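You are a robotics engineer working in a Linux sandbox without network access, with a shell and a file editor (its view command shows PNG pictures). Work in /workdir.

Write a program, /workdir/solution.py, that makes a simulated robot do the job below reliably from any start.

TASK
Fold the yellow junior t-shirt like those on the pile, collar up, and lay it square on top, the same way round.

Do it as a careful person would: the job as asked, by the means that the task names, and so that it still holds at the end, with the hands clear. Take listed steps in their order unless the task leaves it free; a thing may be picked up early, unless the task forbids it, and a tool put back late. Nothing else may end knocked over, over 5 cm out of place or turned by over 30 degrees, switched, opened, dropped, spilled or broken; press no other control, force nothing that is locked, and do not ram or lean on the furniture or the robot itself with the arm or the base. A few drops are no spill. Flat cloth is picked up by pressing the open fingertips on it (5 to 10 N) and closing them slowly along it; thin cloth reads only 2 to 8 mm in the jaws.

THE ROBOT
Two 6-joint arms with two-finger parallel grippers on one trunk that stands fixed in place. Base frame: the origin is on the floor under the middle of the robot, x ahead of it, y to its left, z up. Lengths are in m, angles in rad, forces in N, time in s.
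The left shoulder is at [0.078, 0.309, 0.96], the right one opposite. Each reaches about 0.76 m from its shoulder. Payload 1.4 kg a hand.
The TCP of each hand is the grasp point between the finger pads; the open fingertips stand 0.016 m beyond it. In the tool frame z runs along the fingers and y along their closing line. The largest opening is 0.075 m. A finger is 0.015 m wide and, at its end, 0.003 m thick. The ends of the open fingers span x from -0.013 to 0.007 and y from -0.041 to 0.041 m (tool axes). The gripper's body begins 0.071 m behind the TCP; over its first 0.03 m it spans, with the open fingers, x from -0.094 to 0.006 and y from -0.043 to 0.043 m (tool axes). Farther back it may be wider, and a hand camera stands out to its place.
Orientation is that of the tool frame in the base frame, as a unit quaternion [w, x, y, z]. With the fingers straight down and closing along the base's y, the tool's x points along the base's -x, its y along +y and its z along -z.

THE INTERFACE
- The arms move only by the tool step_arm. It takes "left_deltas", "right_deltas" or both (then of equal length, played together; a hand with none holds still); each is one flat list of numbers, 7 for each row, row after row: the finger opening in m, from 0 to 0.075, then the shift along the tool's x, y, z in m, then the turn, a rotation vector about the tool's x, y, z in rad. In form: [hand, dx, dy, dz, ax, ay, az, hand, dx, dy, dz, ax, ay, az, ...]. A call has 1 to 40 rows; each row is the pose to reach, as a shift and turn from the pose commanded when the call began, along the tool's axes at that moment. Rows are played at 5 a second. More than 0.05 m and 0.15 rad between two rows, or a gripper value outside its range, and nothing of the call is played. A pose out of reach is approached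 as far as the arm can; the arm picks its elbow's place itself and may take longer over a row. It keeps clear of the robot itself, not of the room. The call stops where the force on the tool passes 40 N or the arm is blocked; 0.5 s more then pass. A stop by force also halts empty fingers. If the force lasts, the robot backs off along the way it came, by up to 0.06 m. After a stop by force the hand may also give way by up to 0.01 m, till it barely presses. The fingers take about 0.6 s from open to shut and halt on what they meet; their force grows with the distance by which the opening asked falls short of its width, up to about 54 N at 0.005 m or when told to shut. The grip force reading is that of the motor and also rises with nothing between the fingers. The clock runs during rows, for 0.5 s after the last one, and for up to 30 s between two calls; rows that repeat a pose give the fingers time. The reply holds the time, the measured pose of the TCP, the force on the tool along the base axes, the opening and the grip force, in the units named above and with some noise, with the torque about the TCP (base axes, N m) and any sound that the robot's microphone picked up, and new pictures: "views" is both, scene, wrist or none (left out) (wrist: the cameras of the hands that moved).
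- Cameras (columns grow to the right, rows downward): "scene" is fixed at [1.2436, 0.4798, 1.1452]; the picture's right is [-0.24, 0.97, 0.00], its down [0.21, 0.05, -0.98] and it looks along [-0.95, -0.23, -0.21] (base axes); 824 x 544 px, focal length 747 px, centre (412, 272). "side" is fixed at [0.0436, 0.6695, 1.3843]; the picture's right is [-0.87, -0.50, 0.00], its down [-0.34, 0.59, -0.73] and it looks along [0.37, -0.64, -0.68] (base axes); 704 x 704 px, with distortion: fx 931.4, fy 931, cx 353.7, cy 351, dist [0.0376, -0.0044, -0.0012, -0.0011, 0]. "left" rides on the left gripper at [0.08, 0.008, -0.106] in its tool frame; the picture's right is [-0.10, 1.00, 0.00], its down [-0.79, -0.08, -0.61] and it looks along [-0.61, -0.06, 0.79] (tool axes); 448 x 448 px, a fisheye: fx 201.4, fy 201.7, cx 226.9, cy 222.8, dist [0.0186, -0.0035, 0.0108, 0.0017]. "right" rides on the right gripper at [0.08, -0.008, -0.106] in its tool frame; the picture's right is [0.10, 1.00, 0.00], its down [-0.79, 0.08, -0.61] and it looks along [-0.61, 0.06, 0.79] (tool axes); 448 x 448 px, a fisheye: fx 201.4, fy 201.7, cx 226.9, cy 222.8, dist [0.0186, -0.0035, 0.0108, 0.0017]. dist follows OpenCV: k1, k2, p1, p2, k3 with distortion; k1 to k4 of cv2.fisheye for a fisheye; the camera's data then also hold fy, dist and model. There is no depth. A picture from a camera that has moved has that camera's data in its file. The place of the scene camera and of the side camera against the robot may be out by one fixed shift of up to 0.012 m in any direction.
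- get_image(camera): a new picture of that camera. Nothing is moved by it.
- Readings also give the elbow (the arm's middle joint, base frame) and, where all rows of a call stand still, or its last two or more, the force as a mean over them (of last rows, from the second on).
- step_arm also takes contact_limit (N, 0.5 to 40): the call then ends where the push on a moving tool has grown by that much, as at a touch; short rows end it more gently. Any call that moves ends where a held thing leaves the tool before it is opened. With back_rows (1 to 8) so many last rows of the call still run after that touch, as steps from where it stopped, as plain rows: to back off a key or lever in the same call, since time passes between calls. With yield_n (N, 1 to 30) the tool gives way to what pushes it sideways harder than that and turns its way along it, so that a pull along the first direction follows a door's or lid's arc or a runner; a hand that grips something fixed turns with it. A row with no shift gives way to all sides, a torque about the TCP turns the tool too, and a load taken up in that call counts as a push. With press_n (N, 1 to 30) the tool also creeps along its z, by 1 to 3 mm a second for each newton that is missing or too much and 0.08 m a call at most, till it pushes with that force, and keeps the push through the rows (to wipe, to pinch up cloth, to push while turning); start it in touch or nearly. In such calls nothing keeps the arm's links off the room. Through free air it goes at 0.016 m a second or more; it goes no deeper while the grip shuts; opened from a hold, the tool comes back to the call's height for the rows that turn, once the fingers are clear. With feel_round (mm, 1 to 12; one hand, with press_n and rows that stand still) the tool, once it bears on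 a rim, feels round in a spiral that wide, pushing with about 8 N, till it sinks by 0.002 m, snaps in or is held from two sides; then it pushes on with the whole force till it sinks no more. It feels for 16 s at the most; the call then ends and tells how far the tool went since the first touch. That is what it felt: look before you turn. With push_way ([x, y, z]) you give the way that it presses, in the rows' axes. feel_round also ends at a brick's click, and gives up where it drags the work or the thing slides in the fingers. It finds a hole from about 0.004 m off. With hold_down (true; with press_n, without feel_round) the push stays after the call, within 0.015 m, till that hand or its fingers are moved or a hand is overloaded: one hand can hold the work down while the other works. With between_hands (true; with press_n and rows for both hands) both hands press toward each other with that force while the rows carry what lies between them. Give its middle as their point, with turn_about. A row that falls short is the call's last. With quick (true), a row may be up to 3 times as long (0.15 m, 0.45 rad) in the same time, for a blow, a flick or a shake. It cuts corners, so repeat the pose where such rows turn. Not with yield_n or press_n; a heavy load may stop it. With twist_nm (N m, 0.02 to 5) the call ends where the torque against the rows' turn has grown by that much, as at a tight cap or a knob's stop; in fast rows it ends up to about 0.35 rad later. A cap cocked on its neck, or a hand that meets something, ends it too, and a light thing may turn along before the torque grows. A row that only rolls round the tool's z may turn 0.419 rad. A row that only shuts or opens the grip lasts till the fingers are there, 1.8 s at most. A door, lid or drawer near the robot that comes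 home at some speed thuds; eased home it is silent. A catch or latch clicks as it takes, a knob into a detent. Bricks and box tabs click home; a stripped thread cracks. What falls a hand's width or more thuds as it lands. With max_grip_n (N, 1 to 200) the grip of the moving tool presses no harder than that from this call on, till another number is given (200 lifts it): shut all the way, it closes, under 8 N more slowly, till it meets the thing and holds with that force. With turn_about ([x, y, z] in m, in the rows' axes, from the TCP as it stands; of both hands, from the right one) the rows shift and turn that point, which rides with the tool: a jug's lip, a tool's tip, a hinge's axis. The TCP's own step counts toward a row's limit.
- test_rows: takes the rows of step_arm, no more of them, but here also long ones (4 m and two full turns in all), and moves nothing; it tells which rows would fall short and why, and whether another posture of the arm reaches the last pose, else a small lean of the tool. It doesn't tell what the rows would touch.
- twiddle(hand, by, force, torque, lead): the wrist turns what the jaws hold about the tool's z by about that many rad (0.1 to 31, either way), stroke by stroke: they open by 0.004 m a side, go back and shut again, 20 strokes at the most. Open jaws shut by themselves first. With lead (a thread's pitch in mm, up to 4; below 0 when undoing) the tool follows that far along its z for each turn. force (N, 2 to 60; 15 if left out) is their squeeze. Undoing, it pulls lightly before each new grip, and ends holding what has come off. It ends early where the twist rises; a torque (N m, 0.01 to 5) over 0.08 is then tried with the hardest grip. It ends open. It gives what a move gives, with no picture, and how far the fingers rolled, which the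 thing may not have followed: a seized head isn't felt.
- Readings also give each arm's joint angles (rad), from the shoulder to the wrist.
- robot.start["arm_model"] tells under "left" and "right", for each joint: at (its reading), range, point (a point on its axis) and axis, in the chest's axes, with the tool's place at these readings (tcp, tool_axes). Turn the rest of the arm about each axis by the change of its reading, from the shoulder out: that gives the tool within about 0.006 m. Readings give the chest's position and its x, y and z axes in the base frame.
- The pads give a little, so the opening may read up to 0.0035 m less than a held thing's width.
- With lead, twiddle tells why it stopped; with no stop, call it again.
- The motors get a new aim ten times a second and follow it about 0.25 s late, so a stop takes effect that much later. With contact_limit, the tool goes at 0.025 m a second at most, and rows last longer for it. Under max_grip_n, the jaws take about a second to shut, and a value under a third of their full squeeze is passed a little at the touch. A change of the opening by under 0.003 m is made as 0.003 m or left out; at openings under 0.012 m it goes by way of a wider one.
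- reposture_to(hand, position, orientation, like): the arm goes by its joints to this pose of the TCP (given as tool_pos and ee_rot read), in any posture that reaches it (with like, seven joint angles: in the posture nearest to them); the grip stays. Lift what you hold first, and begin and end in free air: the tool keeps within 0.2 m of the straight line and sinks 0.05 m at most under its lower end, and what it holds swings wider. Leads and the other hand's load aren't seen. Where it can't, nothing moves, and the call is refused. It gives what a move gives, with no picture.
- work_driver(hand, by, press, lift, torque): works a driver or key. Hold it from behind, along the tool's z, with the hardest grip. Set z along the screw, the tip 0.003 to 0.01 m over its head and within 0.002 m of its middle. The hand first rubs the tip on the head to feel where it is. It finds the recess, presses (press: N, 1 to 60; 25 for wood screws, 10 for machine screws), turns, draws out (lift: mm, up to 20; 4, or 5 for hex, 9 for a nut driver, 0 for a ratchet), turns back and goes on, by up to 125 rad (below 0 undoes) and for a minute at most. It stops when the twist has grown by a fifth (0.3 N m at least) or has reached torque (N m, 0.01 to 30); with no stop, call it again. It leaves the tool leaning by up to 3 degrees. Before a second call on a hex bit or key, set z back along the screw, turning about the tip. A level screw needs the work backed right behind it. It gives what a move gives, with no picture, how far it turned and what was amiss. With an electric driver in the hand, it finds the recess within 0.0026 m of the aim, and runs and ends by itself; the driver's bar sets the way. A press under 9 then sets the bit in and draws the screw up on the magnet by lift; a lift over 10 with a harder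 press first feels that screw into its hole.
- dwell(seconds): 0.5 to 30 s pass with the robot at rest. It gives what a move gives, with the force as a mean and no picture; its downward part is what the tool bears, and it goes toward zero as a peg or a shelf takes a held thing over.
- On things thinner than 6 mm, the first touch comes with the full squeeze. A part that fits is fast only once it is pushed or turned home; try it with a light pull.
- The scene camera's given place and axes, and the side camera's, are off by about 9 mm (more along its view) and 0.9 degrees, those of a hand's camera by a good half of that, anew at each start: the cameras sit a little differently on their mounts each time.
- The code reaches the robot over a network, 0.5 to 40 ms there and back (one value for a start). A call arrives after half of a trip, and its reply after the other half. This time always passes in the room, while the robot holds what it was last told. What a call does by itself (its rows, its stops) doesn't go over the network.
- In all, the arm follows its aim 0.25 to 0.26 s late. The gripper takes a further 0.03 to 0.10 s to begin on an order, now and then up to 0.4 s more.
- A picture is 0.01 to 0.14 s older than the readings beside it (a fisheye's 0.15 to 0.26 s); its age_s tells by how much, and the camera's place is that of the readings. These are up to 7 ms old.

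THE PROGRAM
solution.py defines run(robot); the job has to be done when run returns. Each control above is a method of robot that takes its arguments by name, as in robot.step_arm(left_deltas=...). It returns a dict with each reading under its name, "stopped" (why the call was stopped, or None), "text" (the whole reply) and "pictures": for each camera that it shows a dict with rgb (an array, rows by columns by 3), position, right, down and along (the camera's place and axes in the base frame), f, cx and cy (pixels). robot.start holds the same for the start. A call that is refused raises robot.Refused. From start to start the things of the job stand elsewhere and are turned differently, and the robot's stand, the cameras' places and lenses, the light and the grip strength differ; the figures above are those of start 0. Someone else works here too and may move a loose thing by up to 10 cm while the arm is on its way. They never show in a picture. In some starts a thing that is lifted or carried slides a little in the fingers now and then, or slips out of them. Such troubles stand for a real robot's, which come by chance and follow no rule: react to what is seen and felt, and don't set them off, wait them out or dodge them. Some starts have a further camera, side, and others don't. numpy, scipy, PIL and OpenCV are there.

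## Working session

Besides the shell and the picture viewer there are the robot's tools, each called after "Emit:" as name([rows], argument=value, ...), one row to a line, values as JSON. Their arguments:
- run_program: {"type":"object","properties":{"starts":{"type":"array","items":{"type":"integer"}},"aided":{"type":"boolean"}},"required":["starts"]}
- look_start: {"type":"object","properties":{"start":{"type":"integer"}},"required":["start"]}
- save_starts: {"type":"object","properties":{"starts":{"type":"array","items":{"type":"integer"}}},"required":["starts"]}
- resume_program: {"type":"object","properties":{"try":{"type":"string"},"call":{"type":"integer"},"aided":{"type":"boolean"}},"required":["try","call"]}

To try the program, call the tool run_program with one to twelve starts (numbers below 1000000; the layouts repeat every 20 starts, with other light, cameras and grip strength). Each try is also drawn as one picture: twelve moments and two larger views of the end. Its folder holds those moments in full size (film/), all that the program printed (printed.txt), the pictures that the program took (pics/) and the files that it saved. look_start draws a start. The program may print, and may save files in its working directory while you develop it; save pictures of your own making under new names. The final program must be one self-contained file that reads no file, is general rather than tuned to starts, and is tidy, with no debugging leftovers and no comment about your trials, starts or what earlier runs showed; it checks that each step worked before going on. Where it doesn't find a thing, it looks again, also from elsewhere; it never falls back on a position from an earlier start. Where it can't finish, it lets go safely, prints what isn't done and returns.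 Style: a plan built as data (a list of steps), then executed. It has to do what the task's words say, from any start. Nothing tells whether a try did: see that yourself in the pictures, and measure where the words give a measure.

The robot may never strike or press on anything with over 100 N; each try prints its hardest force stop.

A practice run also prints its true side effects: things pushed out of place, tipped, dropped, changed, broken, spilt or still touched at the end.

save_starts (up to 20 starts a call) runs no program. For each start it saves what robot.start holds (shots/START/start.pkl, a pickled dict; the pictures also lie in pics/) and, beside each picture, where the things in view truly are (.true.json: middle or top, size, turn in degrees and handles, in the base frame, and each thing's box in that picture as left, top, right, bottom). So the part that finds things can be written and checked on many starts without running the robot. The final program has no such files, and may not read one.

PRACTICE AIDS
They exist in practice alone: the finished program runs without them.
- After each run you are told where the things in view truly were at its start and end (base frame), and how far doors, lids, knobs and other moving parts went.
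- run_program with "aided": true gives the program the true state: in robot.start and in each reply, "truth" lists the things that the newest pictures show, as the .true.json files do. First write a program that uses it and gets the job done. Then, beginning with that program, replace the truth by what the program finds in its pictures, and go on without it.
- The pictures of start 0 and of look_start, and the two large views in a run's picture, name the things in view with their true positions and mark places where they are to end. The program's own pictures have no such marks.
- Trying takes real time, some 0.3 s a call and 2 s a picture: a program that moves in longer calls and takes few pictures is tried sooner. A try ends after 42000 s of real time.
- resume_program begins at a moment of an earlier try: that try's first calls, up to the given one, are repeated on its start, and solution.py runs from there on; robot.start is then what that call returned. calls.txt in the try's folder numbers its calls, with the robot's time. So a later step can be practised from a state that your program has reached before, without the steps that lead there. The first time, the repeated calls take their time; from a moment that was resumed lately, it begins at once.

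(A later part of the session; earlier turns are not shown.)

```bash
cd /workdir; cat src/g_job.py src/h_plan.py
```

```text
# ---------------------------------------------------------------- the job

# Where the right hand looks round at first (the left mirrors it): fingertip, yaw, tilt, way of the tilt.
SURVEY = [((0.42, -0.14, 0.97), 0, 0, 0), ((0.50, -0.26, 0.98), 95, 15, 0), ((0.56, -0.24, 1.08), 15, 50, 15),
          ((0.60, -0.20, 0.95), -60, 35, 10), ((0.33, -0.20, 0.93), 50, 20, 100), ((0.42, -0.36, 0.97), -105, 0, 0),
          ((0.42, -0.42, 0.99), -15, 20, -105)]


# How cloth is pinched (lean of the fingers, their opening) and drawn taut (step in width, pull on the hands).
Hold = namedtuple("Hold", "lean jaws stride tension")
SLEEVES, HEM, SIDES = Hold(36, 0.05, 0.05, 0.028), Hold(10, 0.035, 0.03, 0.02), Hold(10, 0.032, 0.02, 0.018)
ANY_CLOTH, FOUR_LAYERS = 0.0009, 0.005  # the least that the shut jaws read
ONE_EDGE = 0.0055  # and the most
STEEP, PRESS = 0.62, 8.0  # to drag the pile: how far from the arm's base the fingertips still grip it, and their force


class Job:
    log = hook = staticmethod(lambda *a: None)  # DEV

    def __init__(self, robot):
        self.motion = Motion(robot)
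        self.arms = self.motion.arms
        self.lenses = {hand: Lens(robot.start["pictures"][hand], self.arms[hand].pose(self.motion.reading(hand)))
                       for hand in HANDS}
        self.calibration = Calibration(self.arms)
        self.table = self.shirt = None  # outlines
        self.middle, self.heading = None, 0.0  # where the loose shirt lies
        self.pile = self.home = None  # where the pile is, and where it belongs
        self.half_site = self.pile_site = None  # where the shirt is folded in half, and the pile waits for it
        self.way_back = None  # plans the pushes that take the pile home
        self.top_print = None  # once the shirt is on the pile: the pile's place as seen from the shirt's
        self.failures = 0  # how often the present step has failed

    # ---- looking

    def photograph(self, joints, hands=None):
        """Go to these joints and take a picture with each of the hands."""
        self.motion.jaws.update(dict.fromkeys(joints, Lens.JAWS))
        self.motion.glide(joints, hold=2, views="wrist")
        readings = {hand: self.motion.reading(hand) for hand in HANDS}
        views = [View(hand, self.lenses[hand], self.motion.reply["pictures"][hand]["rgb"], readings, self.arms)
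                 for hand in hands or joints]
        self.calibration.place(views)
        for view in views:
            self.calibration.add(view)
        return views

    def look(self, points, spots):
        """Look at points from above a spot for each hand; a hand with none keeps out of the way."""
        options = {hand: self.lenses[hand].vantages(self.arms[hand], points, spot) for hand, spot in spots.items()}
        return self.photograph(self.motion.pick({**self.motion.parking(), **options})[0], spots)

    def nearer_hand(self, point):
        return min(HANDS, key=lambda hand: length(point - self.arms[hand].base))

    def tie(self, sights, z):
        for part in (1, 2):
            self.calibration.tie([sight.view for sight in sights], [sight[part] for sight in sights], z)
        self.calibration.fit()

    def look_everywhere(self):
        views = []
        for tip, yaw, tilt, toward in SURVEY:
            poses = {hand: Pose(np.array(tip) * [1, side, 1] + 0.03 * self.failures * UP,
                                downward(rad(side * yaw + 10 * self.failures), rad(tilt), rad(side * toward)))
                     for hand, side in zip(HANDS, (-1, 1))}
            views += self.photograph(self.motion.choose(poses)[0])
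        self.calibration.fit()
        return views

    def survey(self):
        """Look all round: find the arms' errors, the pile, the table and the loose shirt."""
        views = self.look_everywhere()
        sights = agreeing(prints(views, PRINT_LEVEL, (0.4, 0), 1.0), PRINT_LEVEL)
        if not sights:
            raise Setback("the pile is not in sight")
        self.tie(sights, PRINT_LEVEL)
        self.pile = place_of(sights, PRINT_LEVEL)
        self.table = find_table(views, self.pile.middle)
        self.middle = Shape(views, Plot(self.pile.middle, 0.7, 0.004), self.table, self.pile).middle
        self.find_pile(both=True)
        self.choose_sites()

    def choose_sites(self):
        self.way_back = Pusher(self.arms, self.table, self.pile, Pusher.LADEN)
        way_out = Pusher(self.arms, self.table, self.pile, Pusher.BARE, outward=True)
        self.half_site, self.pile_site = folding_sites(self.motion, self.table, way_out, self.way_back)

    def look_round(self, reach):
        """Look at the loose shirt from four sides."""
        points = at(self.middle, TABLE) + np.vstack([reach * unit(np.arange(8) * np.pi / 4), np.zeros(3)])
        self.calibration.forget_shirts()
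        views = []
        for way in rad([45, 135]):
            views += self.look(points, {"left": self.middle + 0.14 * unit(way), "right": self.middle - 0.14 * unit(way)})
        self.calibration.fit()
        return views

    def find_shirt(self, reach, z=None):
        """Find the loose shirt's outline; if its print shows on the level z, give the place that it tells."""
        views = self.look_round(reach)
        sights = agreeing(prints(views, z, self.middle, 0.18), z) if z else []
        sights = [sight for sight in sights if length(at(sight.view.ground(sight.flag, z), 0) - self.pile.middle) > 0.12]
        if sights:
            self.tie(sights, z)
        try:
            self.shirt = Shape(views, Plot(self.middle, 0.4, 0.002), self.table, self.pile)
        except Setback:
            self.middle = Shape(self.look_everywhere(), Plot(self.middle, 0.8, 0.004), self.table, self.pile).middle
            raise
        self.middle = self.shirt.middle
        return self.shirt.squared(place_of(sights, z)) if sights else None

    # ---- the shirt

    def take(self, spots, jaws, least=ANY_CLOTH, most=np.inf):
        """Pinch the cloth at a spot for each hand; gives the poses taken."""
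        spots, cost = self.motion.levelled(spots, Outline(pile_points(self.pile)))
        self.log('   take cost %.2f' % cost)
        if cost > 6:
            raise Setback("the hands cannot reach the shirt")
        self.motion.pinch(spots, jaws)
        self.log('   took', [self.motion.opening(hand) for hand in HANDS])
        if min(self.motion.opening(hand) for hand in spots) < least:
            raise Setback("a hand got too little cloth")
        if max(self.motion.opening(hand) for hand in spots) > most:
            raise Setback("a hand got too much cloth")
        return spots

    def carry(self, path, **options):
        """Move the cloth that the hands hold."""
        try:
            self.motion.carry(path, **options)
        except Setback as setback:
            raise Crumpled(setback) from setback
        if min(self.motion.opening(hand) for hand in path[0]) < ANY_CLOTH:
            raise Crumpled("the cloth slipped out of a hand")

    def hang_and_lay(self, left, right, hold, laying, site):
        """Pinch the cloth at two spots, lift it, draw it taut by feel, and lay it down."""
        width = length(left - right)
        spots = abreast(at((left + right) / 2, TABLE), bearing(left - right) - np.pi / 2, width, rad(hold.lean))
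        spots = self.take(spots, hold.jaws, most=ONE_EDGE + 0.001 * self.failures)
        path = [{hand: Pose(tip + height * UP, frame) for hand, (tip, frame) in spots.items()} for height in (0.02, 0.14)]
        while width < 0.56:
            self.carry(path + waypoints(laying._replace(width=width), site)[:1])
            excess = self.motion.tension() - hold.tension
            self.log('   width %.3f tension %.3f' % (width, excess + hold.tension))
            if excess > -0.008:
                width -= np.clip(excess / 0.6, -0.02, 0.04)
                break
            path, width = [], width + hold.stride
        self.hook('hang')
        self.carry(waypoints(laying._replace(width=width), site))
        self.motion.let_go(HANDS)
        self.laid(laying, site)

    def laid(self, laying, site):
        self.middle, self.heading = site.middle + np.mean(laying.extent) * unit(site.heading), site.heading

    def open_site(self):
        return spreading_site(self.motion, self.table, [self.pile], BY_SLEEVES, -0.02, 0.02)

    def open_out(self):
        """Hang the shirt up by its sleeves, and lay it down with the hem toward the robot."""
        seen = self.find_shirt(0.12 if self.shirt is None else 0.2, TABLE + 0.008 if self.shirt else None)
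        self.hook('heap')
        inset, cuff = (0.011, 0.005, 0.017, 0.023)[self.failures], self.shirt.cuff()
        if seen and self.shirt.area > 0.05:
            spots = [self.shirt.outermost(seen.heading + way) - 2 * inset * unit(seen.heading + way) for way in (1.4, -1.4)]
        else:
            corner, along, inward = cuff or (self.shirt.farthest(self.middle), 0, 0)
            far = self.shirt.farthest(corner)
            way = (corner - far) / length(corner - far)
            spots = corner + (0.03 * along + 0.017 * inward if cuff else -inset * way), far + inset * way
        self.hang_and_lay(*sorted(spots, key=lambda spot: -spot[1]), SLEEVES, BY_SLEEVES, self.open_site())

    def spread(self):
        """Hang the shirt up by its hem, and lay it out flat with the collar away from the robot."""
        site = spreading_site(self.motion, self.table, [self.pile, self.pile_site], BY_HEM, 0.08, 0.19)
        self.find_shirt(0.18)
        self.hook('hem')
        left, right = self.shirt.end(self.heading)
        if length(left - right) < 0.2:
            raise Crumpled("the hem does not lie open")
        across = (left - right) / length(left - right)
        inward, inset = np.cross(across, UP), 0.02 + 0.006 * self.failures
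        self.hang_and_lay(left + inset * (inward - across), right + inset * (inward + across), HEM, BY_HEM, site)

    def find_print(self, reach, z):
        seen = self.find_shirt(reach, z)
        self.hook('print')
        if not seen:
            raise Crumpled("the print does not show")
        return seen

    def fold_in_half(self):
        """Lift the shirt by the line across its middle, and lay it down with the collar half on top."""
        middle, heading = seen = self.find_print(0.2, TABLE + 0.005)
        line = crosswise(Place(middle - 0.124 * unit(heading), heading))
        edges = np.array(self.shirt.span(line, 0.02))
        self.log('   flat', seen, edges, self.shirt.covers(seen, -0.26, 0.055, 0.135), self.shirt.area)
        if self.shirt.covers(seen, -0.26, 0.055, 0.135) < 0.98 - 0.02 * self.failures or np.ptp(edges) > 0.37:
            raise Crumpled("the shirt does not lie flat")
        self.hang_and_lay(*(line.middle + edge * unit(line.heading) for edge in edges + [0.022, -0.022]),
                          SIDES, IN_HALF, clear_of(self.pile, IN_HALF, self.half_site))

    def fold_onto_pile(self):
        """Lift the shirt by one fold line, so that this side falls behind, and lay it on the pile over the other."""
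        self.find_pile(both=True)
        seen = self.find_print(0.17, TABLE + 0.015)
        back, front = self.shirt.span(seen, 0.08)
        self.log('   half', seen, back, front, self.shirt.span(seen, 0.2), self.shirt.covers(seen, back + 0.012, 0.05, 0.135))
        if not 0.195 < np.ptp(self.shirt.span(seen, 0.2)) < 0.26 or self.shirt.covers(seen, back + 0.012, 0.05, 0.135) < 0.96:
            raise Crumpled("the shirt is not folded in half")
        edge = self.shirt.span(Place(seen.middle + FOLD_LINE * unit(seen.heading + np.pi / 2), seen.heading), 0.02)[0]
        grip = edge + 0.091 - 0.005 * self.failures
        self.log('   edge %.3f' % edge)
        held = Place(seen.middle + grip * unit(seen.heading), seen.heading)
        goal = Place(self.pile.middle + (grip - (front + back) / 2 + 0.014) * unit(self.pile.heading), self.pile.heading)
        path = waypoints(ON_PILE, crosswise(goal))
        self.take(side_grip(held), 0.074, FOUR_LAYERS - 0.0004 * self.failures)
        self.carry(waypoints(BY_SIDE, crosswise(held)) + path[:1])
        self.hook('hang')
        self.carry(path[1:], speed=0.11, exact=True)
        self.motion.let_go(HANDS, 0.025)
        self.middle, self.top_print = self.pile.middle, (np.zeros(3), 0.0)

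    def inspect(self):
        """Look how the folded shirt lies on the pile; gives the spots where it stands up."""
        z, views = PILE_TOP + 0.025, self.look_round(0.15)
        sights = agreeing(prints(views, z, self.middle, 0.1), z)
        self.hook('laid')
        if not sights:
            raise Setback("the print does not show")
        seen = place_of(sights, z)
        self.top_print = (self.pile.middle - seen.middle) @ turn(2, seen.heading), wrap(self.pile.heading - seen.heading)
        self.log('   top print', self.top_print)
        return bulges(views, self.pile)

    def pat_down(self):
        """Pat the folded shirt till it lies even."""
        for _ in range(2):
            spots = self.inspect()
            self.log('   bulges', [np.round((spot - self.pile.middle) @ turn(2, self.pile.heading) * 1000)[:2] for spot in spots])
            if not spots:
                return
            for spot in spots[:5]:
                self.motion.pat(at(spot, PILE_TOP + 0.004), Outline(pile_points(self.pile)))
        self.inspect()

    def free_hands(self):
        """Lay down what the hands still hold, let go and rise. One hand alone draws the cloth out across the robot's front."""
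        shut = [hand for hand in HANDS if self.motion.jaws[hand] == 0]
        holding = [hand for hand in shut if self.motion.opening(hand) >= ANY_CLOTH]
        if any(self.motion.height(hand) > TABLE + 0.11 for hand in holding):
            site, width = self.open_site(), length(self.motion.pose("left").tip - self.motion.pose("right").tip)
            self.motion.rise(HANDS)
            if len(holding) == 1:
                way, width = site.heading + (np.pi / 2 if "left" in holding else -np.pi / 2), 0
                site = Place(site.middle + 0.1 * unit(site.heading) - 0.08 * unit(way), way)
                self.motion.glide({other(holding[0]): self.arms[other(holding[0])].parked})
            path = waypoints(BY_SLEEVES._replace(width=width), site)
            self.motion.carry([{hand: poses[hand] for hand in holding} for poses in path])
            self.laid(BY_SLEEVES, site)
        if shut:
            self.motion.let_go(shut)
        self.motion.rise(HANDS)

    # ---- the pile

    def find_pile(self, both=False):
        """Look where the pile has got to, from further sides if need be."""
        z = PRINT_LEVEL if self.top_print is None else PILE_TOP + 0.02
        middle, hand = self.pile.middle, self.nearer_hand(self.pile.middle)
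        points = rectangle(self.pile, -0.09, 0.04, 0.07) + z * UP
        self.calibration.forget_shirts()
        for aside in ([0, 0, 0], [0.1, -0.08, 0], [-0.1, -0.08, 0], [0, 0.12, 0]):
            views = self.look(points, {hand: middle + aside})
            if both:
                views += self.look(points, {other(hand): middle + aside})
            sights = agreeing(prints(views, z, middle, 0.18), z)
            if sights:
                if len(sights) > 1 and self.top_print is None:
                    self.tie(sights, z)
                seen = place_of(sights, z)
                offset, swing = self.top_print or (np.zeros(3), 0)
                self.pile = Place(seen.middle + turn(2, seen.heading) @ offset, seen.heading + swing)
                return
        raise Setback("the pile is not in sight")

    def push_pile(self, pusher):
        """Push the pile, stroke by stroke, till no stroke takes it nearer to its goal."""
        if self.failures:
            self.find_pile()
        for _ in range(18):
            best = pusher.next_stroke(self.pile)
            if not best:
                break
            stroke, hand, path = best
            pusher.failed.append(contact(self.pile, stroke)[0])
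            self.motion.push(hand, *path)
            pusher.failed.pop()
            self.pile = pushed(self.pile, stroke)
            self.log('   stroke', hand, stroke, self.pile)
            self.find_pile()
            self.hook('pushed')
        away, askew = misplacement(self.pile, pusher.goal)
        if away > 0.045 or askew > rad(25):
            raise Setback("the pile is not where it should be")

    def drag_pile(self, goal):
        """Press on the pile as near to its middle as steep fingers reach, and draw it a little way toward a point."""
        hand, top = self.nearer_hand(self.pile.middle), Outline(pile_points(self.pile))
        outward, way = self.pile.middle - at(self.arms[hand].base, 0), unit(bearing(goal - self.pile.middle))
        point = at(self.pile.middle - max(0, 1 - STEEP / length(outward)) * outward, PILE_TOP)
        distances = np.arange(0.02, 0.07, 0.005)
        distances = distances[top.depth(point + np.outer(distances, way)) > 0.022]  # fingers that slip stay on the pile
        if len(distances):
            distance = min(distances[-1], length(goal - self.pile.middle))
            spots, _ = self.motion.levelled({hand: Pose(point, downward(bearing(outward)))}, top)
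            self.log('    drag', hand, distance, np.degrees(np.arccos(-spots[hand].frame[2, 2])))
            self.motion.drag(hand, spots[hand], way, distance, PRESS)
            self.pile = self.pile._replace(middle=self.pile.middle + distance * way)
            self.find_pile()
            self.hook('pushed')

    def fetch_pile(self):
        """Slide the pile to where both hands can lay the shirt on it."""
        if self.home is None:
            before = self.pile
            self.find_pile()
            self.home = self.pile
            if misplacement(before, self.home)[0] > 0.015:
                self.choose_sites()
        self.find_shirt(0.2)
        pusher = Pusher(self.arms, self.table, self.pile_site, Pusher.BARE, Outline(flat(self.shirt.rim[::25])))
        goal = pusher.drag_goal(self.pile)
        for _ in range(6):
            if length(goal - self.pile.middle) > 0.025:
                self.drag_pile(goal)
        self.push_pile(pusher)

    def return_pile(self):
        if self.home:
            self.push_pile(self.way_back)
# ---------------------------------------------------------------- the plan

Step = namedtuple("Step", "name action tries")
PLAN = [
    Step("find the pile and the loose shirt", Job.survey, 3),
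    Step("open the shirt out", Job.open_out, 4),
    Step("spread the shirt flat", Job.spread, 4),
    Step("slide the pile to where both hands reach it", Job.fetch_pile, 3),
    Step("fold the shirt in half", Job.fold_in_half, 4),
    Step("fold its sides under and lay it on the pile", Job.fold_onto_pile, 4),
    Step("pat the folded shirt even", Job.pat_down, 2),
    Step("slide the pile back to its place", Job.return_pile, 3),
]
ANEW, TIDY_UP = 1, len(PLAN) - 1  # the steps to go on with when the shirt is crumpled, and when a step is given up


def run(robot):
    job = Job(robot)
    execute(job)  # DEV


def execute(job, number=0):  # DEV
    robot = job.motion.robot  # DEV
    failures, undone = dict.fromkeys(PLAN, 0), []
    number = 0
    while number < len(PLAN):
        step = PLAN[number]
        job.failures = failures[step]
        job.log('>>', step.action.__name__)
        try:
            step.action(job)
            number += 1
        except (Setback, robot.Refused) as setback:
            print(f"Could not {step.name}: {setback}")
            job.log('>> SETBACK', repr(setback))
            job.hook('setback')
            failures[step] += 1
            if failures[step] == step.tries:
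                undone += PLAN[number:max(TIDY_UP, number + 1)]
                number = max(TIDY_UP, number + 1)
            elif isinstance(setback, Crumpled):
                number = ANEW
            try:
                job.free_hands()
            except (Setback, robot.Refused) as trouble:
                print(f"Could not lay the shirt down: {trouble}")
    print("Not done: " + "; ".join(step.name for step in undone) if undone else "The shirt lies folded on the pile.")
```

```bash
cd /workdir; cat src/f_site.py src/e_push.py
```

```text
# ---------------------------------------------------------------- where the shirt is laid

# A way of laying down what hangs from both hands, which stand abreast, from a place on that level;
# the last two fields give the area covered: its ends, and half its width at each.
Laying = namedtuple("Laying", "width lean level path extent half_widths")
# A stop on its path. Distance ahead, height and the fingers' forward tilt are for both hands, or for the left and the right.
Stop = namedtuple("Stop", "ahead height tilt aside", defaults=(0, 0))

BY_SLEEVES = Laying(0.42, 10, TABLE, [(-0.04, 0.44, 0), (-0.08, 0.34, 0), (0.19, 0.07, 0), (0.23, 0.035, 0)], (0, 0.3), (0.2, 0.2))
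BY_HEM = Laying(0.31, 10, TABLE, [(0.25, 0.47, 0), (0.4, 0.44, 0), (0.38, 0.38, 0), (0.03, 0.05, 0), (0, 0.02, 0)],
                (0, 0.4), (0.22, 0.22))
IN_HALF = Laying(0.28, 10, TABLE, [(0.12, 0.3), (0.175, 0.26), (0.145, 0.205), (0.1, 0.168), (0, 0.135, 10),
                                   (-0.085, 0.045, 20), (-0.11, 0.02, 22)], (-0.155, 0.14), (0.18, 0.24))
BY_SIDE = Laying(0.148, (30, 23), TABLE, [(-0.09, 0.05, 0), (-0.02, 0.2, 0), (0.02, 0.39, 0)], None, None)
ON_PILE = Laying(0.157, (30, 22), PILE_TOP, [
    (-0.05, 0.345, 45, 0.005), (-0.05, (0.29, 0.26), 45, 0.01), ((-0.01, -0.02), (0.25, 0.218), 50, 0.015),
    ((0.06, 0.07), (0.205, 0.192), 50, 0.015), ((0.114, 0.162), (0.162, 0.172), 50, 0.015),
    ((0.082, 0.105), 0.135, 50, 0.01), (0.03, 0.1, 52), (-0.03, 0.07, 55), ((-0.064, -0.067), 0.035, 55)], None, None)


def waypoints(laying, place):
    path = []
    for stop in (Stop(*entry) for entry in laying.path):
        path.append({})
        for hand, ahead, height, tilt in zip(HANDS, *(np.broadcast_to(value, 2) for value in stop[:3])):
            middle = at(place.middle, laying.level) + turn(2, place.heading) @ [ahead, stop.aside, height]
            path[-1][hand] = abreast(middle, place.heading, laying.width, rad(laying.lean), rad(tilt))[hand]
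    return path


def crosswise(place):
    """The same place, facing the shirt's right side."""
    return Place(place.middle, place.heading - np.pi / 2)


def side_grip(place):
    """The hands on the left fold line of the shirt folded in half."""
    return abreast(at(place.middle + FOLD_LINE * unit(place.heading + np.pi / 2), TABLE), place.heading - np.pi / 2,
                   0.14, rad([32, 25]))


def strain(motion, path, grip=None):
    """How hard it is for the arms to go along a path and to pinch with given poses."""
    costs = np.array([motion.choose(poses)[1] for poses in path])
    total = 0.04 * costs.sum() + np.maximum(0, costs - 3.2).sum() + costs[-1]
    if grip:
        joints, cost = motion.choose(grip, level=12)
        twists = [motion.arms[hand].pose(q).frame[:, 1] @ grip[hand].frame[:, 0] for hand, q in joints.items()]
        total += 2 * cost + 6 * np.square(twists).sum()
    return total


def places(xs, ys, headings):
    x, y, heading = combinations(xs, ys, rad(headings))
    return Place(np.column_stack([x, y, 0 * x]), heading)


def overlap(laying, sites, pile):
    """How far the area covered at each site reaches into the pile's room."""
    local = (pile_points(pile) - sites.middle[:, None]) @ turn(2, sites.heading)
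    inside = np.minimum(np.minimum(local[..., 0] - laying.extent[0], laying.extent[1] - local[..., 0]),
                        np.interp(local[..., 0], laying.extent, laying.half_widths) - abs(local[..., 1]))
    return np.maximum(0, inside.max(1) + 0.02)


def clear_of(pile, laying, site):
    """The site, moved ahead as far as the pile's true place calls for."""
    sites = Place(site.middle + np.outer(np.arange(0, 0.061, 0.01), unit(site.heading)), np.full(7, site.heading))
    return select(sites, overlap(laying, sites, pile).argmin())


def cheapest(costs, further):
    """The index whose cost, with its further cost, is the least."""
    best = np.inf, None
    for i in np.argsort(costs):
        if costs[i] < best[0]:
            best = min(best, (costs[i] + further(i), i))
    return best[1]


def spreading_site(motion, table, piles, laying, borne, grip):
    """Where the shirt's near end is best laid: it needs the table from so far ahead, and is taken up so far ahead."""
    sites = places(np.arange(0.28, 0.56, 0.03), np.arange(-0.2, 0.33, 0.04), np.arange(-15, 61, 15))
    costs = 30 * np.maximum(0, -table.depth(rectangle(sites, borne, grip + 0.15, 0.19)).min(1))
    costs += sum(40 * overlap(laying, sites, pile) for pile in piles)
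    costs += 3 * abs(sites.middle[:, 0] + grip - 0.36) + 4 * (sites.middle[:, 1] - 0.08) ** 2 + 0.6 * sites.heading ** 2

    def effort(i):
        site = select(sites, i)
        path = waypoints(laying, site)
        return strain(motion, [path[1], path[-1]],
                      abreast(at(site.middle + grip * unit(site.heading), TABLE), site.heading, 0.28, rad(10)))

    return select(sites, cheapest(costs, effort))


def folding_sites(motion, table, way_out, way_back):
    """Places for the shirt folded in half and for the pile beside it, where both arms work best."""
    halves = places(np.arange(0.405, 0.59, 0.035), np.arange(-0.08, 0.26, 0.03), [35, 45, 55])
    overhang = np.maximum(0, -table.depth(rectangle(halves, -0.1, 0.2, 0.14)).min(1))
    half_costs = 30 * overhang
    for i in np.nonzero(overhang < 0.04)[0]:
        site = select(halves, i)
        half_costs[i] += strain(motion, [waypoints(IN_HALF, site)[k] for k in (1, -1)], side_grip(site))
    half_costs[overhang >= 0.04] = np.inf
    piles = places(np.arange(0.37, 0.62, 0.03), np.arange(-0.36, 0.37, 0.02), [50, 60, 70, 80, 90, 100])
    fetching = np.minimum(way_out.remaining(piles), Pusher.DRAGGING + 3 * misplacement(piles, way_out.goal)[0])
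    pile_costs = (fetching + way_back.remaining(piles)) / 2 + 2 * (piles.middle[:, 1] > 0)
    pile_costs[table.depth(piles.middle) < 0.09] = np.inf
    pairs = np.array([half_costs + 40 * overlap(IN_HALF, halves, pile) for pile in map(Place._make, zip(*piles))])
    pile_costs += pairs.min(1)
    best = np.inf, None
    for i in np.argsort(pile_costs):
        if pile_costs[i] < best[0]:
            middle, heading = crosswise(select(piles, i))
            path = waypoints(ON_PILE, Place(middle + turn(2, heading) @ [0.006, -0.013, 0], heading))  # with reach to spare
            best = min(best, (pile_costs[i] + sum(motion.choose(path[k], straight=True)[1] for k in (0, 4, -1)), i))
    return select(halves, pairs[best[1]].argmin()), select(piles, best[1])
# ---------------------------------------------------------------- sliding the pile

# A fingertip pushes on a face (0: toward the collar, then on round to the left), so far to the left
# of the pile's point of balance, over that distance.
Stroke = namedtuple("Stroke", "face side distance")
BALANCE = -0.008  # that point, from the pile's middle toward the collar
DEPTHS, SIDES_OF_FACE = HALF[[0, 1, 0, 1]] + [BALANCE, 0, -BALANCE, 0], np.array([0.054, 0.064, 0.054, 0.064])
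GYRATION = 0.0061  # square of the radius at which the table's friction acts on the pile


def pushed(place, stroke, share=1.0):
    """Where a stroke, or a share of it, leaves the pile."""
    distance = share * stroke.distance
    swing = -distance * stroke.side / GYRATION
    way, heading = place.heading + stroke.face * np.pi / 2 + swing / 2, place.heading + swing
    chord = (distance * np.sinc(swing / 2 / np.pi))[..., None] * unit(way)
    return Place(place.middle + chord + BALANCE * (unit(place.heading) - unit(heading)), heading)


def contact(place, stroke):
    """Where the fingertip is when it touches the pile, and which way it pushes."""
    way = place.heading + stroke.face * np.pi / 2
    offset = stroke.side[..., None] * unit(way + np.pi / 2) - DEPTHS[stroke.face][..., None] * unit(way)
    return place.middle + BALANCE * unit(place.heading) + offset, way


def misplacement(place, goal):
    return length(place.middle - goal.middle), abs(wrap(place.heading - goal.heading))


class Pusher:
    """Plans strokes on the pile's lowest shirt that take the pile to a goal."""

    # Without and with the folded shirt riding on it: the pile's top, the force that slides it, how near its goal it
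    # should end, and how near to the arm's base and how far from it it can be pushed, by the angle between push and arm.
    ANGLES = rad([0, 30, 60, 90, 120, 150, 180])
    BARE = PILE_TOP + 0.003, 1.5, 0.03, [0.33, 0.25, 0.21, 0, 0, 0, 0], [0.715, 0.72, 0.685, 0.645, 0.56, 0.48, 0.41]
    LADEN = PILE_TOP + 0.04, 1.9, 0.022, [0.38, 0.3, 0.24, 0, 0, 0, 0], [0.715, 0.715, 0.67, 0.6, 0.5, 0.43, 0.38]
    CELL, CELLS = np.array([0.02, 0.02, rad(10)]), np.array([35, 41, 29])  # the grid of places round the goal
    HOPELESS, DRAGGING = 8.0, 2.0  # costs: of a pile that no strokes take to the goal, and of dragging it there instead
    # The corners of the closed fingertips, and the rest of the hand: fingers, body, rail, camera and wrist.
    FINGERTIPS = np.column_stack(combinations([-0.005, 0.01], [-0.004, 0.004], [0.0]))
    HAND = np.array([(x, side * y, -z) for side in (-1, 1) for x, y, z in [
        *((x, y, z) for y, z in ((0.01, 0.02), (0.019, 0.04), (0.031, 0.055), (0.032, 0.08)) for x in (0.01, -0.005 - z)),
        (0.01, 0.043, 0.087), (-0.091, 0.043, 0.087), (-0.037, 0.068, 0.116), (-0.105, 0, 0.116),
        (0.075, 0.02, 0.1), (0.105, 0.02, 0.125), (-0.041, 0.04, 0.18)]])

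    def __init__(self, arms, table, goal, load, obstacle=None, outward=False):
        """Work out, for a grid of places, the cost of getting to the goal from each, or outward from it to each."""
        self.arms, self.table, self.goal, self.obstacle = arms, table, goal, obstacle
        self.top, self.force, self.tolerance, *self.reach = load
        self.failed = []  # where strokes began that came to grief
        self.visited = []  # where the pile has been
        x, y, swing = combinations(*((np.arange(n) - n // 2) * cell for n, cell in zip(self.CELLS, self.CELL)))
        places = Place(goal.middle + np.column_stack([x, y, 0 * x]), goal.heading + swing)
        usable = np.nonzero((table.depth(places.middle) > 0.08) & (abs(places.middle[:, 0] - 0.5) < 0.26))[0]
        moves = []
        for stroke in map(Stroke._make, zip(*self.strokes(7, [0.02, 0.04, 0.065, 0.095]))):
            costs = self.cost(pushed(select(places, usable), stroke, -1.0 * outward), stroke).min(0)
            starts = usable[np.isfinite(costs)]
            moves.append((starts.astype(np.int32), costs[np.isfinite(costs)].astype(np.float32),
                          self.cells(pushed(select(places, starts), stroke, -1.0 if outward else 1.0))))
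        values = self.untidiness(places)
        for _ in range(14):
            self.values = ndimage.gaussian_filter(values.reshape(self.CELLS), 0.4)
            for starts, costs, ends in moves:
                values[starts] = np.minimum(values[starts], costs + self.lookup(ends))

    def strokes(self, sides, distances):
        """Strokes that keep well away from the pile's corners."""
        face, side, distance = combinations(np.arange(4), np.linspace(-1, 1, sides), distances)
        strokes = Stroke(face, side * SIDES_OF_FACE[face], distance)
        return select(strokes, abs(pushed(Place(0, 0), strokes).heading) < 0.85)

    def cells(self, places):
        offsets = np.column_stack([(places.middle - self.goal.middle)[:, :2], wrap(places.heading - self.goal.heading)])
        return (offsets / self.CELL + self.CELLS // 2).T.astype(np.float32)

    def lookup(self, cells):
        return ndimage.map_coordinates(self.values, cells, order=1, cval=self.HOPELESS)

    def untidiness(self, place):
        """The cost of leaving the pile at a place."""
        away, askew = misplacement(place, self.goal)
        error = (away ** 2 + (0.12 * askew) ** 2) / self.tolerance ** 2
        return np.minimum(0.2 * error + 0.1 * error ** 2, self.HOPELESS)

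    def remaining(self, places):
        """The cost of getting to the goal from each place."""
        return np.minimum(self.untidiness(places), self.lookup(self.cells(places)))

    def cost(self, place, stroke):
        """The cost of strokes for each hand."""
        margins, trespass = 1.0, 0.0
        for share in (0, 1):
            now = pushed(place, stroke, share)
            tip, way = contact(now, stroke)
            offsets = tip - [[at(self.arms[hand].base, 0)] for hand in HANDS]
            angles = abs(wrap(way - bearing(offsets)))
            near, far = (np.interp(angles, self.ANGLES, limits) for limits in self.reach)
            for margin in (self.table.depth(now.middle) - 0.08, self.table.depth(tip - 0.03 * unit(way)),
                           tip[:, 0] - 0.245 - 0.11 * np.maximum(0, np.cos(way)), length(offsets) - near, far - length(offsets)):
                margins = np.minimum(margins, margin)
            if self.obstacle:
                points = np.concatenate([pile_points(now)[..., [0, 2, 6, 8], :], (tip - 0.03 * unit(way))[:, None]], 1)
                trespass += np.maximum(0, self.obstacle.depth(points).max(1) + 0.01)
        return np.where(margins < 0, np.inf,
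                        0.13 + 10 * stroke.distance ** 2 + 6 * np.maximum(0, 0.02 - margins) + 10 * trespass)

    def drag_goal(self, place):
        """Where the pile is best drawn in to before it is pushed; that is where it is if strokes alone do better."""
        shifts = 0.02 * np.column_stack(combinations(np.arange(-9, 1), np.arange(-6, 7), [0]))
        shifts = shifts[abs(shifts[:, 1]) <= -shifts[:, 0]]
        places = Place(place.middle + shifts, np.full(len(shifts), place.heading))
        return places.middle[np.argmin(self.remaining(places) + self.DRAGGING * shifts.any(1) + 3 * length(shifts))]

    def next_stroke(self, place):
        """The best stroke, with the hand for it and its path; None if the pile is best left where it is."""
        strokes = self.strokes(19, np.arange(0.018, 0.1, 0.011))
        ends = pushed(place, strokes)
        totals = self.cost(place, strokes) + self.remaining(ends)
        for away, askew in (misplacement(ends, earlier) for earlier in self.visited):
            totals += 0.25 * np.exp(-(away / 0.035) ** 2 - (askew / 0.3) ** 2)
        self.visited.append(place)
        for tip in self.failed:
            totals += length(contact(place, strokes)[0] - tip) < 0.04
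        for side, index in zip(*np.unravel_index(np.argsort(totals, axis=None)[:150], totals.shape)):
            if totals[side, index] < self.untidiness(place):
                hand, stroke = HANDS[side], select(strokes, index)
                path = self.path(hand, place, stroke)
                if path:
                    return stroke, hand, path
        return None

    def postures(self, hand, tip, way, stroke):
        """Postures, with their costs, in which the closed fingers meet the pile steeply, and at its lowest shirt first."""
        arm = self.arms[hand]
        yaw, tilt, lean = combinations(rad(np.arange(-110, 111, 10)), rad([8, 14, 21, 28, 35, 43]), rad(np.arange(-50, 51, 10)))
        frames = spin(-tilt[:, None] * unit(way + np.pi / 2)) @ downward(bearing(tip - arm.base) + yaw, lean, way + np.pi / 2)
        ends, body = (points @ frames.transpose(0, 2, 1) for points in (self.FINGERTIPS, self.HAND))
        leading = ends[np.arange(len(ends)), (ends @ unit(way)).argmax(1)]
        lowest = ends[..., 2].min(1)
        q, _ = solved = arm.solve(tip - np.column_stack([leading[:, :2], lowest]), frames)
        freedom = np.minimum(arm.freedom(*solved, arm.pose(q).tip, frames), 2.8 - q[:, 2])
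        heights = body[..., 2] - lowest[:, None]
        behind = np.minimum(*((leading[:, None] - body) @ unit(way + error) for error in (-0.1, 0.1)))
        beside = abs(stroke.side + (body - leading[:, None]) @ unit(way + np.pi / 2)) - HALF[1 - stroke.face % 2] - 0.02
        clearance = np.minimum(np.max([TABLE + heights - self.top - 0.01, behind - 0.05 * heights, beside], 0),
                               heights - 0.006 + 0.1 * self.HAND[:, 2]).min(1)
        wedge = (behind / heights)[:, self.HAND[:, 2] == -0.02].min(1)
        fault = 40 * np.maximum(0, 0.08 - freedom) + 300 * np.maximum(0, -clearance)
        return q, fault + 0.2 * (1 + frames[:, 2, 2]) + 0.6 * np.maximum(0, wedge - 0.15) + 40 * (leading[:, 2] - lowest)

    def path(self, hand, place, stroke):
        """The hand's poses from before a stroke till after it, and the forces it exerts; None if it has none."""
        tips, ways = contact(pushed(place, stroke, np.array([0, 0, 0.25, 0.5, 0.75, 1, 1])), stroke)
        ahead, loaded = np.array([[-0.025, 0, 0.003, 0.003, 0.003, 0.003, -0.02], [0, 0.3, 1, 1, 1, 1, 0]])
        layers = []
        for tip, way in zip(tips + ahead[:, None] * unit(ways) + TABLE * UP, ways):
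            q, cost = self.postures(hand, tip, way, stroke)
            q, cost = q[cost < 1], cost[cost < 1]
            if not len(q):
                return None
            totals = cost[None] + (layers[-1][2][:, None] + ((q - layers[-1][0][:, None]) ** 2).sum(-1) if layers else 0)
            layers.append((q, totals.argmin(0), totals.min(0)))
        choice, path = layers[-1][2].argmin(), []
        for q, came_from, _ in layers[::-1]:
            path.insert(0, q[choice])
            choice = came_from[choice]
        if abs(np.diff(path, axis=0)).max() < 0.9:
            return self.arms[hand].pose(np.array(path)), self.force * loaded[:, None] * unit(ways)
        return None
```

```bash
cd /workdir; cat src/d_find.py
```

```text
# ---------------------------------------------------------------- finding things

def disc(radius):
    return np.hypot(*np.mgrid[-radius:radius + 1, -radius:radius + 1]) < radius + 0.5


class Plot:
    """A square grid on the table, for pictures from above."""

    def __init__(self, middle, reach, cell):
        self.middle, self.cell = at(middle, 0), cell
        steps = np.arange(-reach, reach + cell / 2, cell)
        self.points = self.middle + np.stack(np.meshgrid(steps, steps, [0.0], indexing="ij"), -1)[:, :, 0]

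    def seen(self, views, images, z):
        """Each view's image on the level z; not a number where that view is blocked."""
        points = self.points + z * UP
        return np.array([np.where(view.sample(view.clear, points) > 0.99, view.sample(image, points), np.nan)
                         for view, image in zip(views, images)])

    def cloth(self, views, z):
        """The cells on the level z that look yellow from everywhere."""
        seen = self.seen(views, [view.yellow for view in views], z)
        return (seen > 0.5).any(0) & ~(seen <= 0.5).any(0)


class Outline:
    """The convex outline of points on the table."""

    def __init__(self, points):
        self.edges = ConvexHull(np.asarray(points)[:, :2]).equations

    def depth(self, points):
        """How far points lie inside; below zero, outside."""
        return -(points[..., :2] @ self.edges[:, :2].T + self.edges[:, 2]).max(-1)


def find_table(views, pile):
    """The table top: the rectangle round the area about the shirts that looks smooth from all sides."""
    plot = Plot(pile, 1.0, 0.005)
    logs = plot.seen(views, [np.log(view.rgb.mean(-1) + 8) for view in views], TABLE)
    slopes = np.sort(np.hypot(*np.gradient(ndimage.gaussian_filter(logs, (0, 1, 1), truncate=2), axis=(1, 2))), 0)
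    slope = np.take_along_axis(slopes, np.isfinite(slopes).sum(0)[None] // 2 % len(views), 0)[0]
    near, ahead = length(plot.points - plot.middle) < 0.45, plot.points[..., 0] > 0.17
    labels, _ = ndimage.label(ndimage.binary_opening(ahead & (slope < 3 * np.nanpercentile(slope[near], 20)), disc(6)))
    top = labels == np.bincount(labels[near & (labels > 0)]).argmax()
    top |= plot.cloth(views, TABLE) & near & ahead & (length(plot.points - plot.middle) < 0.16)
    return Outline(cv2.boxPoints(cv2.minAreaRect(plot.points[top][:, :2].astype(np.float32))))


def rectangle(place, back, front, half_width):
    """Points round a rectangle about a place, or about many."""
    along, across = combinations([back, (back + front) / 2, front], [-half_width, 0, half_width])
    offsets = np.column_stack([along, across, np.zeros(9)])
    return np.asarray(place.middle)[..., None, :] + offsets @ turn(2, -np.asarray(place.heading))


def pile_points(place):
    return rectangle(place, -HALF[0], *HALF)


Print = namedtuple("Print", "view flag green")  # a view, and the pixels of the flag and of the green under it


def blobs(view, mask, z, least, most):
    """The pixels that show the middles of the mask's patches whose area on the level z fits."""
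    labels, count = ndimage.label(mask)
    rim = ndimage.binary_dilation(~view.clear, iterations=3)
    for label, box in enumerate(ndimage.find_objects(labels), 1):
        rows, columns = np.array(np.nonzero(labels[box] == label)) + [[box[0].start], [box[1].start]]
        if len(rows) >= 6 and not rim[rows, columns].any():
            pixels = np.column_stack([columns, rows])
            points = view.ground(pixels, z)
            areas = abs(np.cross(view.ground(pixels + [1, 0], z) - points, view.ground(pixels + [0, 1], z) - points)[:, 2])
            if least < areas.sum() < most:
                yield view.pixels(areas @ points / areas.sum())


def prints(views, z, near, within):
    """Every sight of the shirts' print near a spot, taken to lie on the level z."""
    found = []
    for view in views:
        green = ndimage.binary_fill_holes(ndimage.binary_closing(view.green))
        greens = list(blobs(view, green, z, 0.0011, 0.0035))
        for flag in blobs(view, view.red, z, 0.0002, 0.0016):
            point = view.ground(flag, z)
            found += [Print(view, flag, spot) for spot in greens
                      if 0.046 < length(point - view.ground(spot, z)) < 0.07 and length(point - at(near, z)) < within]
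    return found


def place_of(sights, z):
    """Where a folded shirt lies, from sights of its print; near sights count most."""
    flags, greens = (np.array([sight.view.ground(sight[part], z) for sight in sights]) for part in (1, 2))
    weights = np.linalg.norm(flags - [sight.view.position for sight in sights], axis=1) ** -4.0
    flag, green = (np.average(points, axis=0, weights=weights) for points in (flags, greens))
    heading = bearing(flag - green) - bearing(FLAG - GREEN)
    return Place(at(flag - turn(2, heading) @ FLAG, 0), wrap(heading))


def agreeing(sights, z):
    """The largest group of sights that show the print at one place."""
    flags = np.array([sight.view.ground(sight.flag, z) for sight in sights]).reshape(-1, 3)
    close = np.linalg.norm(flags[:, None] - flags, axis=-1) < 0.045
    return [sight for sight, member in zip(sights, max(close, key=sum, default=[])) if member]


def relief(views, plot):
    """The height of the cloth on the pile: for each cell, the level on which the views' shading agrees best."""
    levels = PILE_TOP + np.arange(-0.016, 0.07, 0.002)
    shades = [np.log(view.rgb[..., :2].mean(-1) + 8) for view in views]
    scores = []
    for z in levels:
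        points, patterns = plot.points + z * UP, []
        for view, shade in zip(views, shades):
            pattern = view.sample(shade, points)
            pattern -= ndimage.gaussian_filter(pattern, 2)
            patterns.append(view.sample(view.yellow, points) * pattern / np.sqrt(ndimage.gaussian_filter(pattern ** 2, 2) + 1e-5))
        scores.append(np.sum(patterns, 0) ** 2 - np.sum(np.square(patterns), 0))
    scores = ndimage.gaussian_filter(np.array(scores), (0.8, 2.5, 2.5))
    heights = np.where(scores.max(0) > 1.4, levels[scores.argmax(0)], levels[0])
    return ndimage.grey_opening(ndimage.median_filter(heights, 7), footprint=disc(4))


def bulges(views, pile):
    """The spots where the shirt on the pile stands up, the highest first."""
    plot = Plot(pile.middle, 0.17, 0.002)
    excess = np.maximum(0, relief(views, plot) - PILE_TOP - 0.031)
    excess = ndimage.gaussian_filter(excess, 2) * (excess > 0) * (Outline(pile_points(pile)).depth(plot.points) > 0.012)
    spots = []
    while excess.any():
        spots.append(plot.points[np.unravel_index(excess.argmax(), excess.shape)])
        excess[length(plot.points - spots[-1]) < 0.045] = 0
    return spots


def rim(plot, cloth, step=0.002):
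    """Evenly spaced points round the largest patch, anticlockwise, as complex numbers."""
    cells = max(cv2.findContours(cloth.astype(np.uint8), cv2.RETR_EXTERNAL, cv2.CHAIN_APPROX_NONE)[0], key=len)[:, 0]
    points = ndimage.gaussian_filter1d(plot.points[cells[:, 1], cells[:, 0]] @ [1, 1j, 0], 1, mode="wrap")
    points = np.r_[points, points[0]]
    way = np.r_[0, np.cumsum(abs(np.diff(points)))]
    return np.interp(np.arange(0, way[-1], step), way, points)


def flat(number):
    """The point or direction on the table that a complex number stands for."""
    return np.stack([number.real, number.imag, 0 * number.real], -1)


def right_angles(points, step=0.002):
    """Where a rim makes a clean right angle: the corner, the ways of its long and short leg, and the misfit."""
    found = []
    for points, left in ((points, 1j), (points[::-1], -1j)):
        offsets = np.arange(-32, 20)
        ideal = np.where(offsets < 0, 1, left) * offsets * step
        parts = points[(np.arange(len(points))[:, None] + offsets) % len(points)]
        ways = np.exp(1j * np.angle(parts @ (ideal - ideal.mean()).conj()))
        corners = parts.mean(1) - ways * ideal.mean()
        misfits = np.sqrt((abs(parts - corners[:, None] - ways[:, None] * ideal) ** 2).mean(1))
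        best = (misfits == ndimage.minimum_filter1d(misfits, 21, mode="wrap")) & (misfits < 0.003)
        found += zip(corners[best], -ways[best], left * ways[best], misfits[best])
    return found


class Shape:
    """The loose shirt as seen from above."""

    def __init__(self, views, plot, table, pile):
        self.plot, self.table = plot, table
        room = (table.depth(plot.points) > -0.06) & (Outline(pile_points(pile)).depth(plot.points) < -0.012)
        labels, _ = ndimage.label(ndimage.binary_opening(plot.cloth(views, TABLE + 0.004) & room, disc(round(0.004 / plot.cell))))
        self.cloth = ndimage.binary_fill_holes(labels == 1 + np.bincount(labels.ravel(), minlength=2)[1:].argmax())
        self.area = self.cloth.sum() * plot.cell ** 2
        if self.area < 0.01:
            raise Setback("the loose shirt is not in sight")
        self.sights = ndimage.binary_dilation(self.cloth, iterations=25) & (
            plot.seen(views, [view.yellow for view in views], TABLE + 0.004) > 0.5)
        self.rim = rim(plot, self.cloth)
        self.middle = plot.points[self.cloth].mean(0)

    def cuff(self):
        """A corner that lies flat and looks square from most sides, and the ways of its long and short edge."""
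        found = [angle for sight in self.sights if (sight & self.cloth).sum() > 700
                 for angle in right_angles(rim(self.plot, sight)) if abs(angle[0] - self.rim).min() < 0.018]
        if not found:
            return None
        corners, longs, shorts, misfits = map(np.array, zip(*found))
        votes = ((abs(corners[:, None] - corners) < 0.02) & (abs(longs[:, None] - longs) < 0.3)
                 & (abs(shorts[:, None] - shorts) < 0.3)) / (1 + (misfits / 0.0012) ** 2)
        return [flat(np.average(part, weights=max(votes, key=sum))) for part in (corners, longs, shorts)]

    def end(self, heading):
        """The left and the right corner of the end that points against this heading."""
        points = flat(self.rim)
        along = points @ unit(heading)
        points = points[along < along.min() + 0.14]
        return [points[(points @ unit(heading + side * 0.75 * np.pi)).argmax()] for side in (1, -1)]

    def around(self, place):
        """The rim as seen from a place: ahead and to the left, as complex numbers."""
        return (self.rim - place.middle @ [1, 1j, 0]) * np.exp(-1j * place.heading)

    def squared(self, place):
        """The place, turned square to the shirt's straight edges behind it."""
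        points = self.around(place)
        slants = np.angle((np.roll(points, 15) - np.roll(points, -15)) ** 4) / 4
        edges = (points.real < -0.06) & (abs(slants) < 0.3) & (self.table.depth(flat(self.rim)) > 0.015)
        return Place(place.middle, place.heading + (np.median(slants[edges]) if edges.any() else 0))

    def span(self, place, band):
        """How far the shirt reaches back and ahead along a band through a place."""
        points = self.around(place)
        points = points[abs(points.imag) < band].real
        return (points.min(), points.max()) if len(points) else (0.0, 0.0)

    def covers(self, place, back, front, half_width):
        """The share that the shirt covers of a rectangle about a place, as far as that is on the table."""
        inside = Outline(rectangle(place, back, front, half_width)).depth(self.plot.points) > 0
        return self.cloth[inside & (self.table.depth(self.plot.points) > 0.015)].mean()

    def outermost(self, heading):
        points = flat(self.rim)
        return points[(points @ unit(heading)).argmax()]

    def farthest(self, point):
        points = flat(self.rim)
        return points[length(points - point).argmax()]
```

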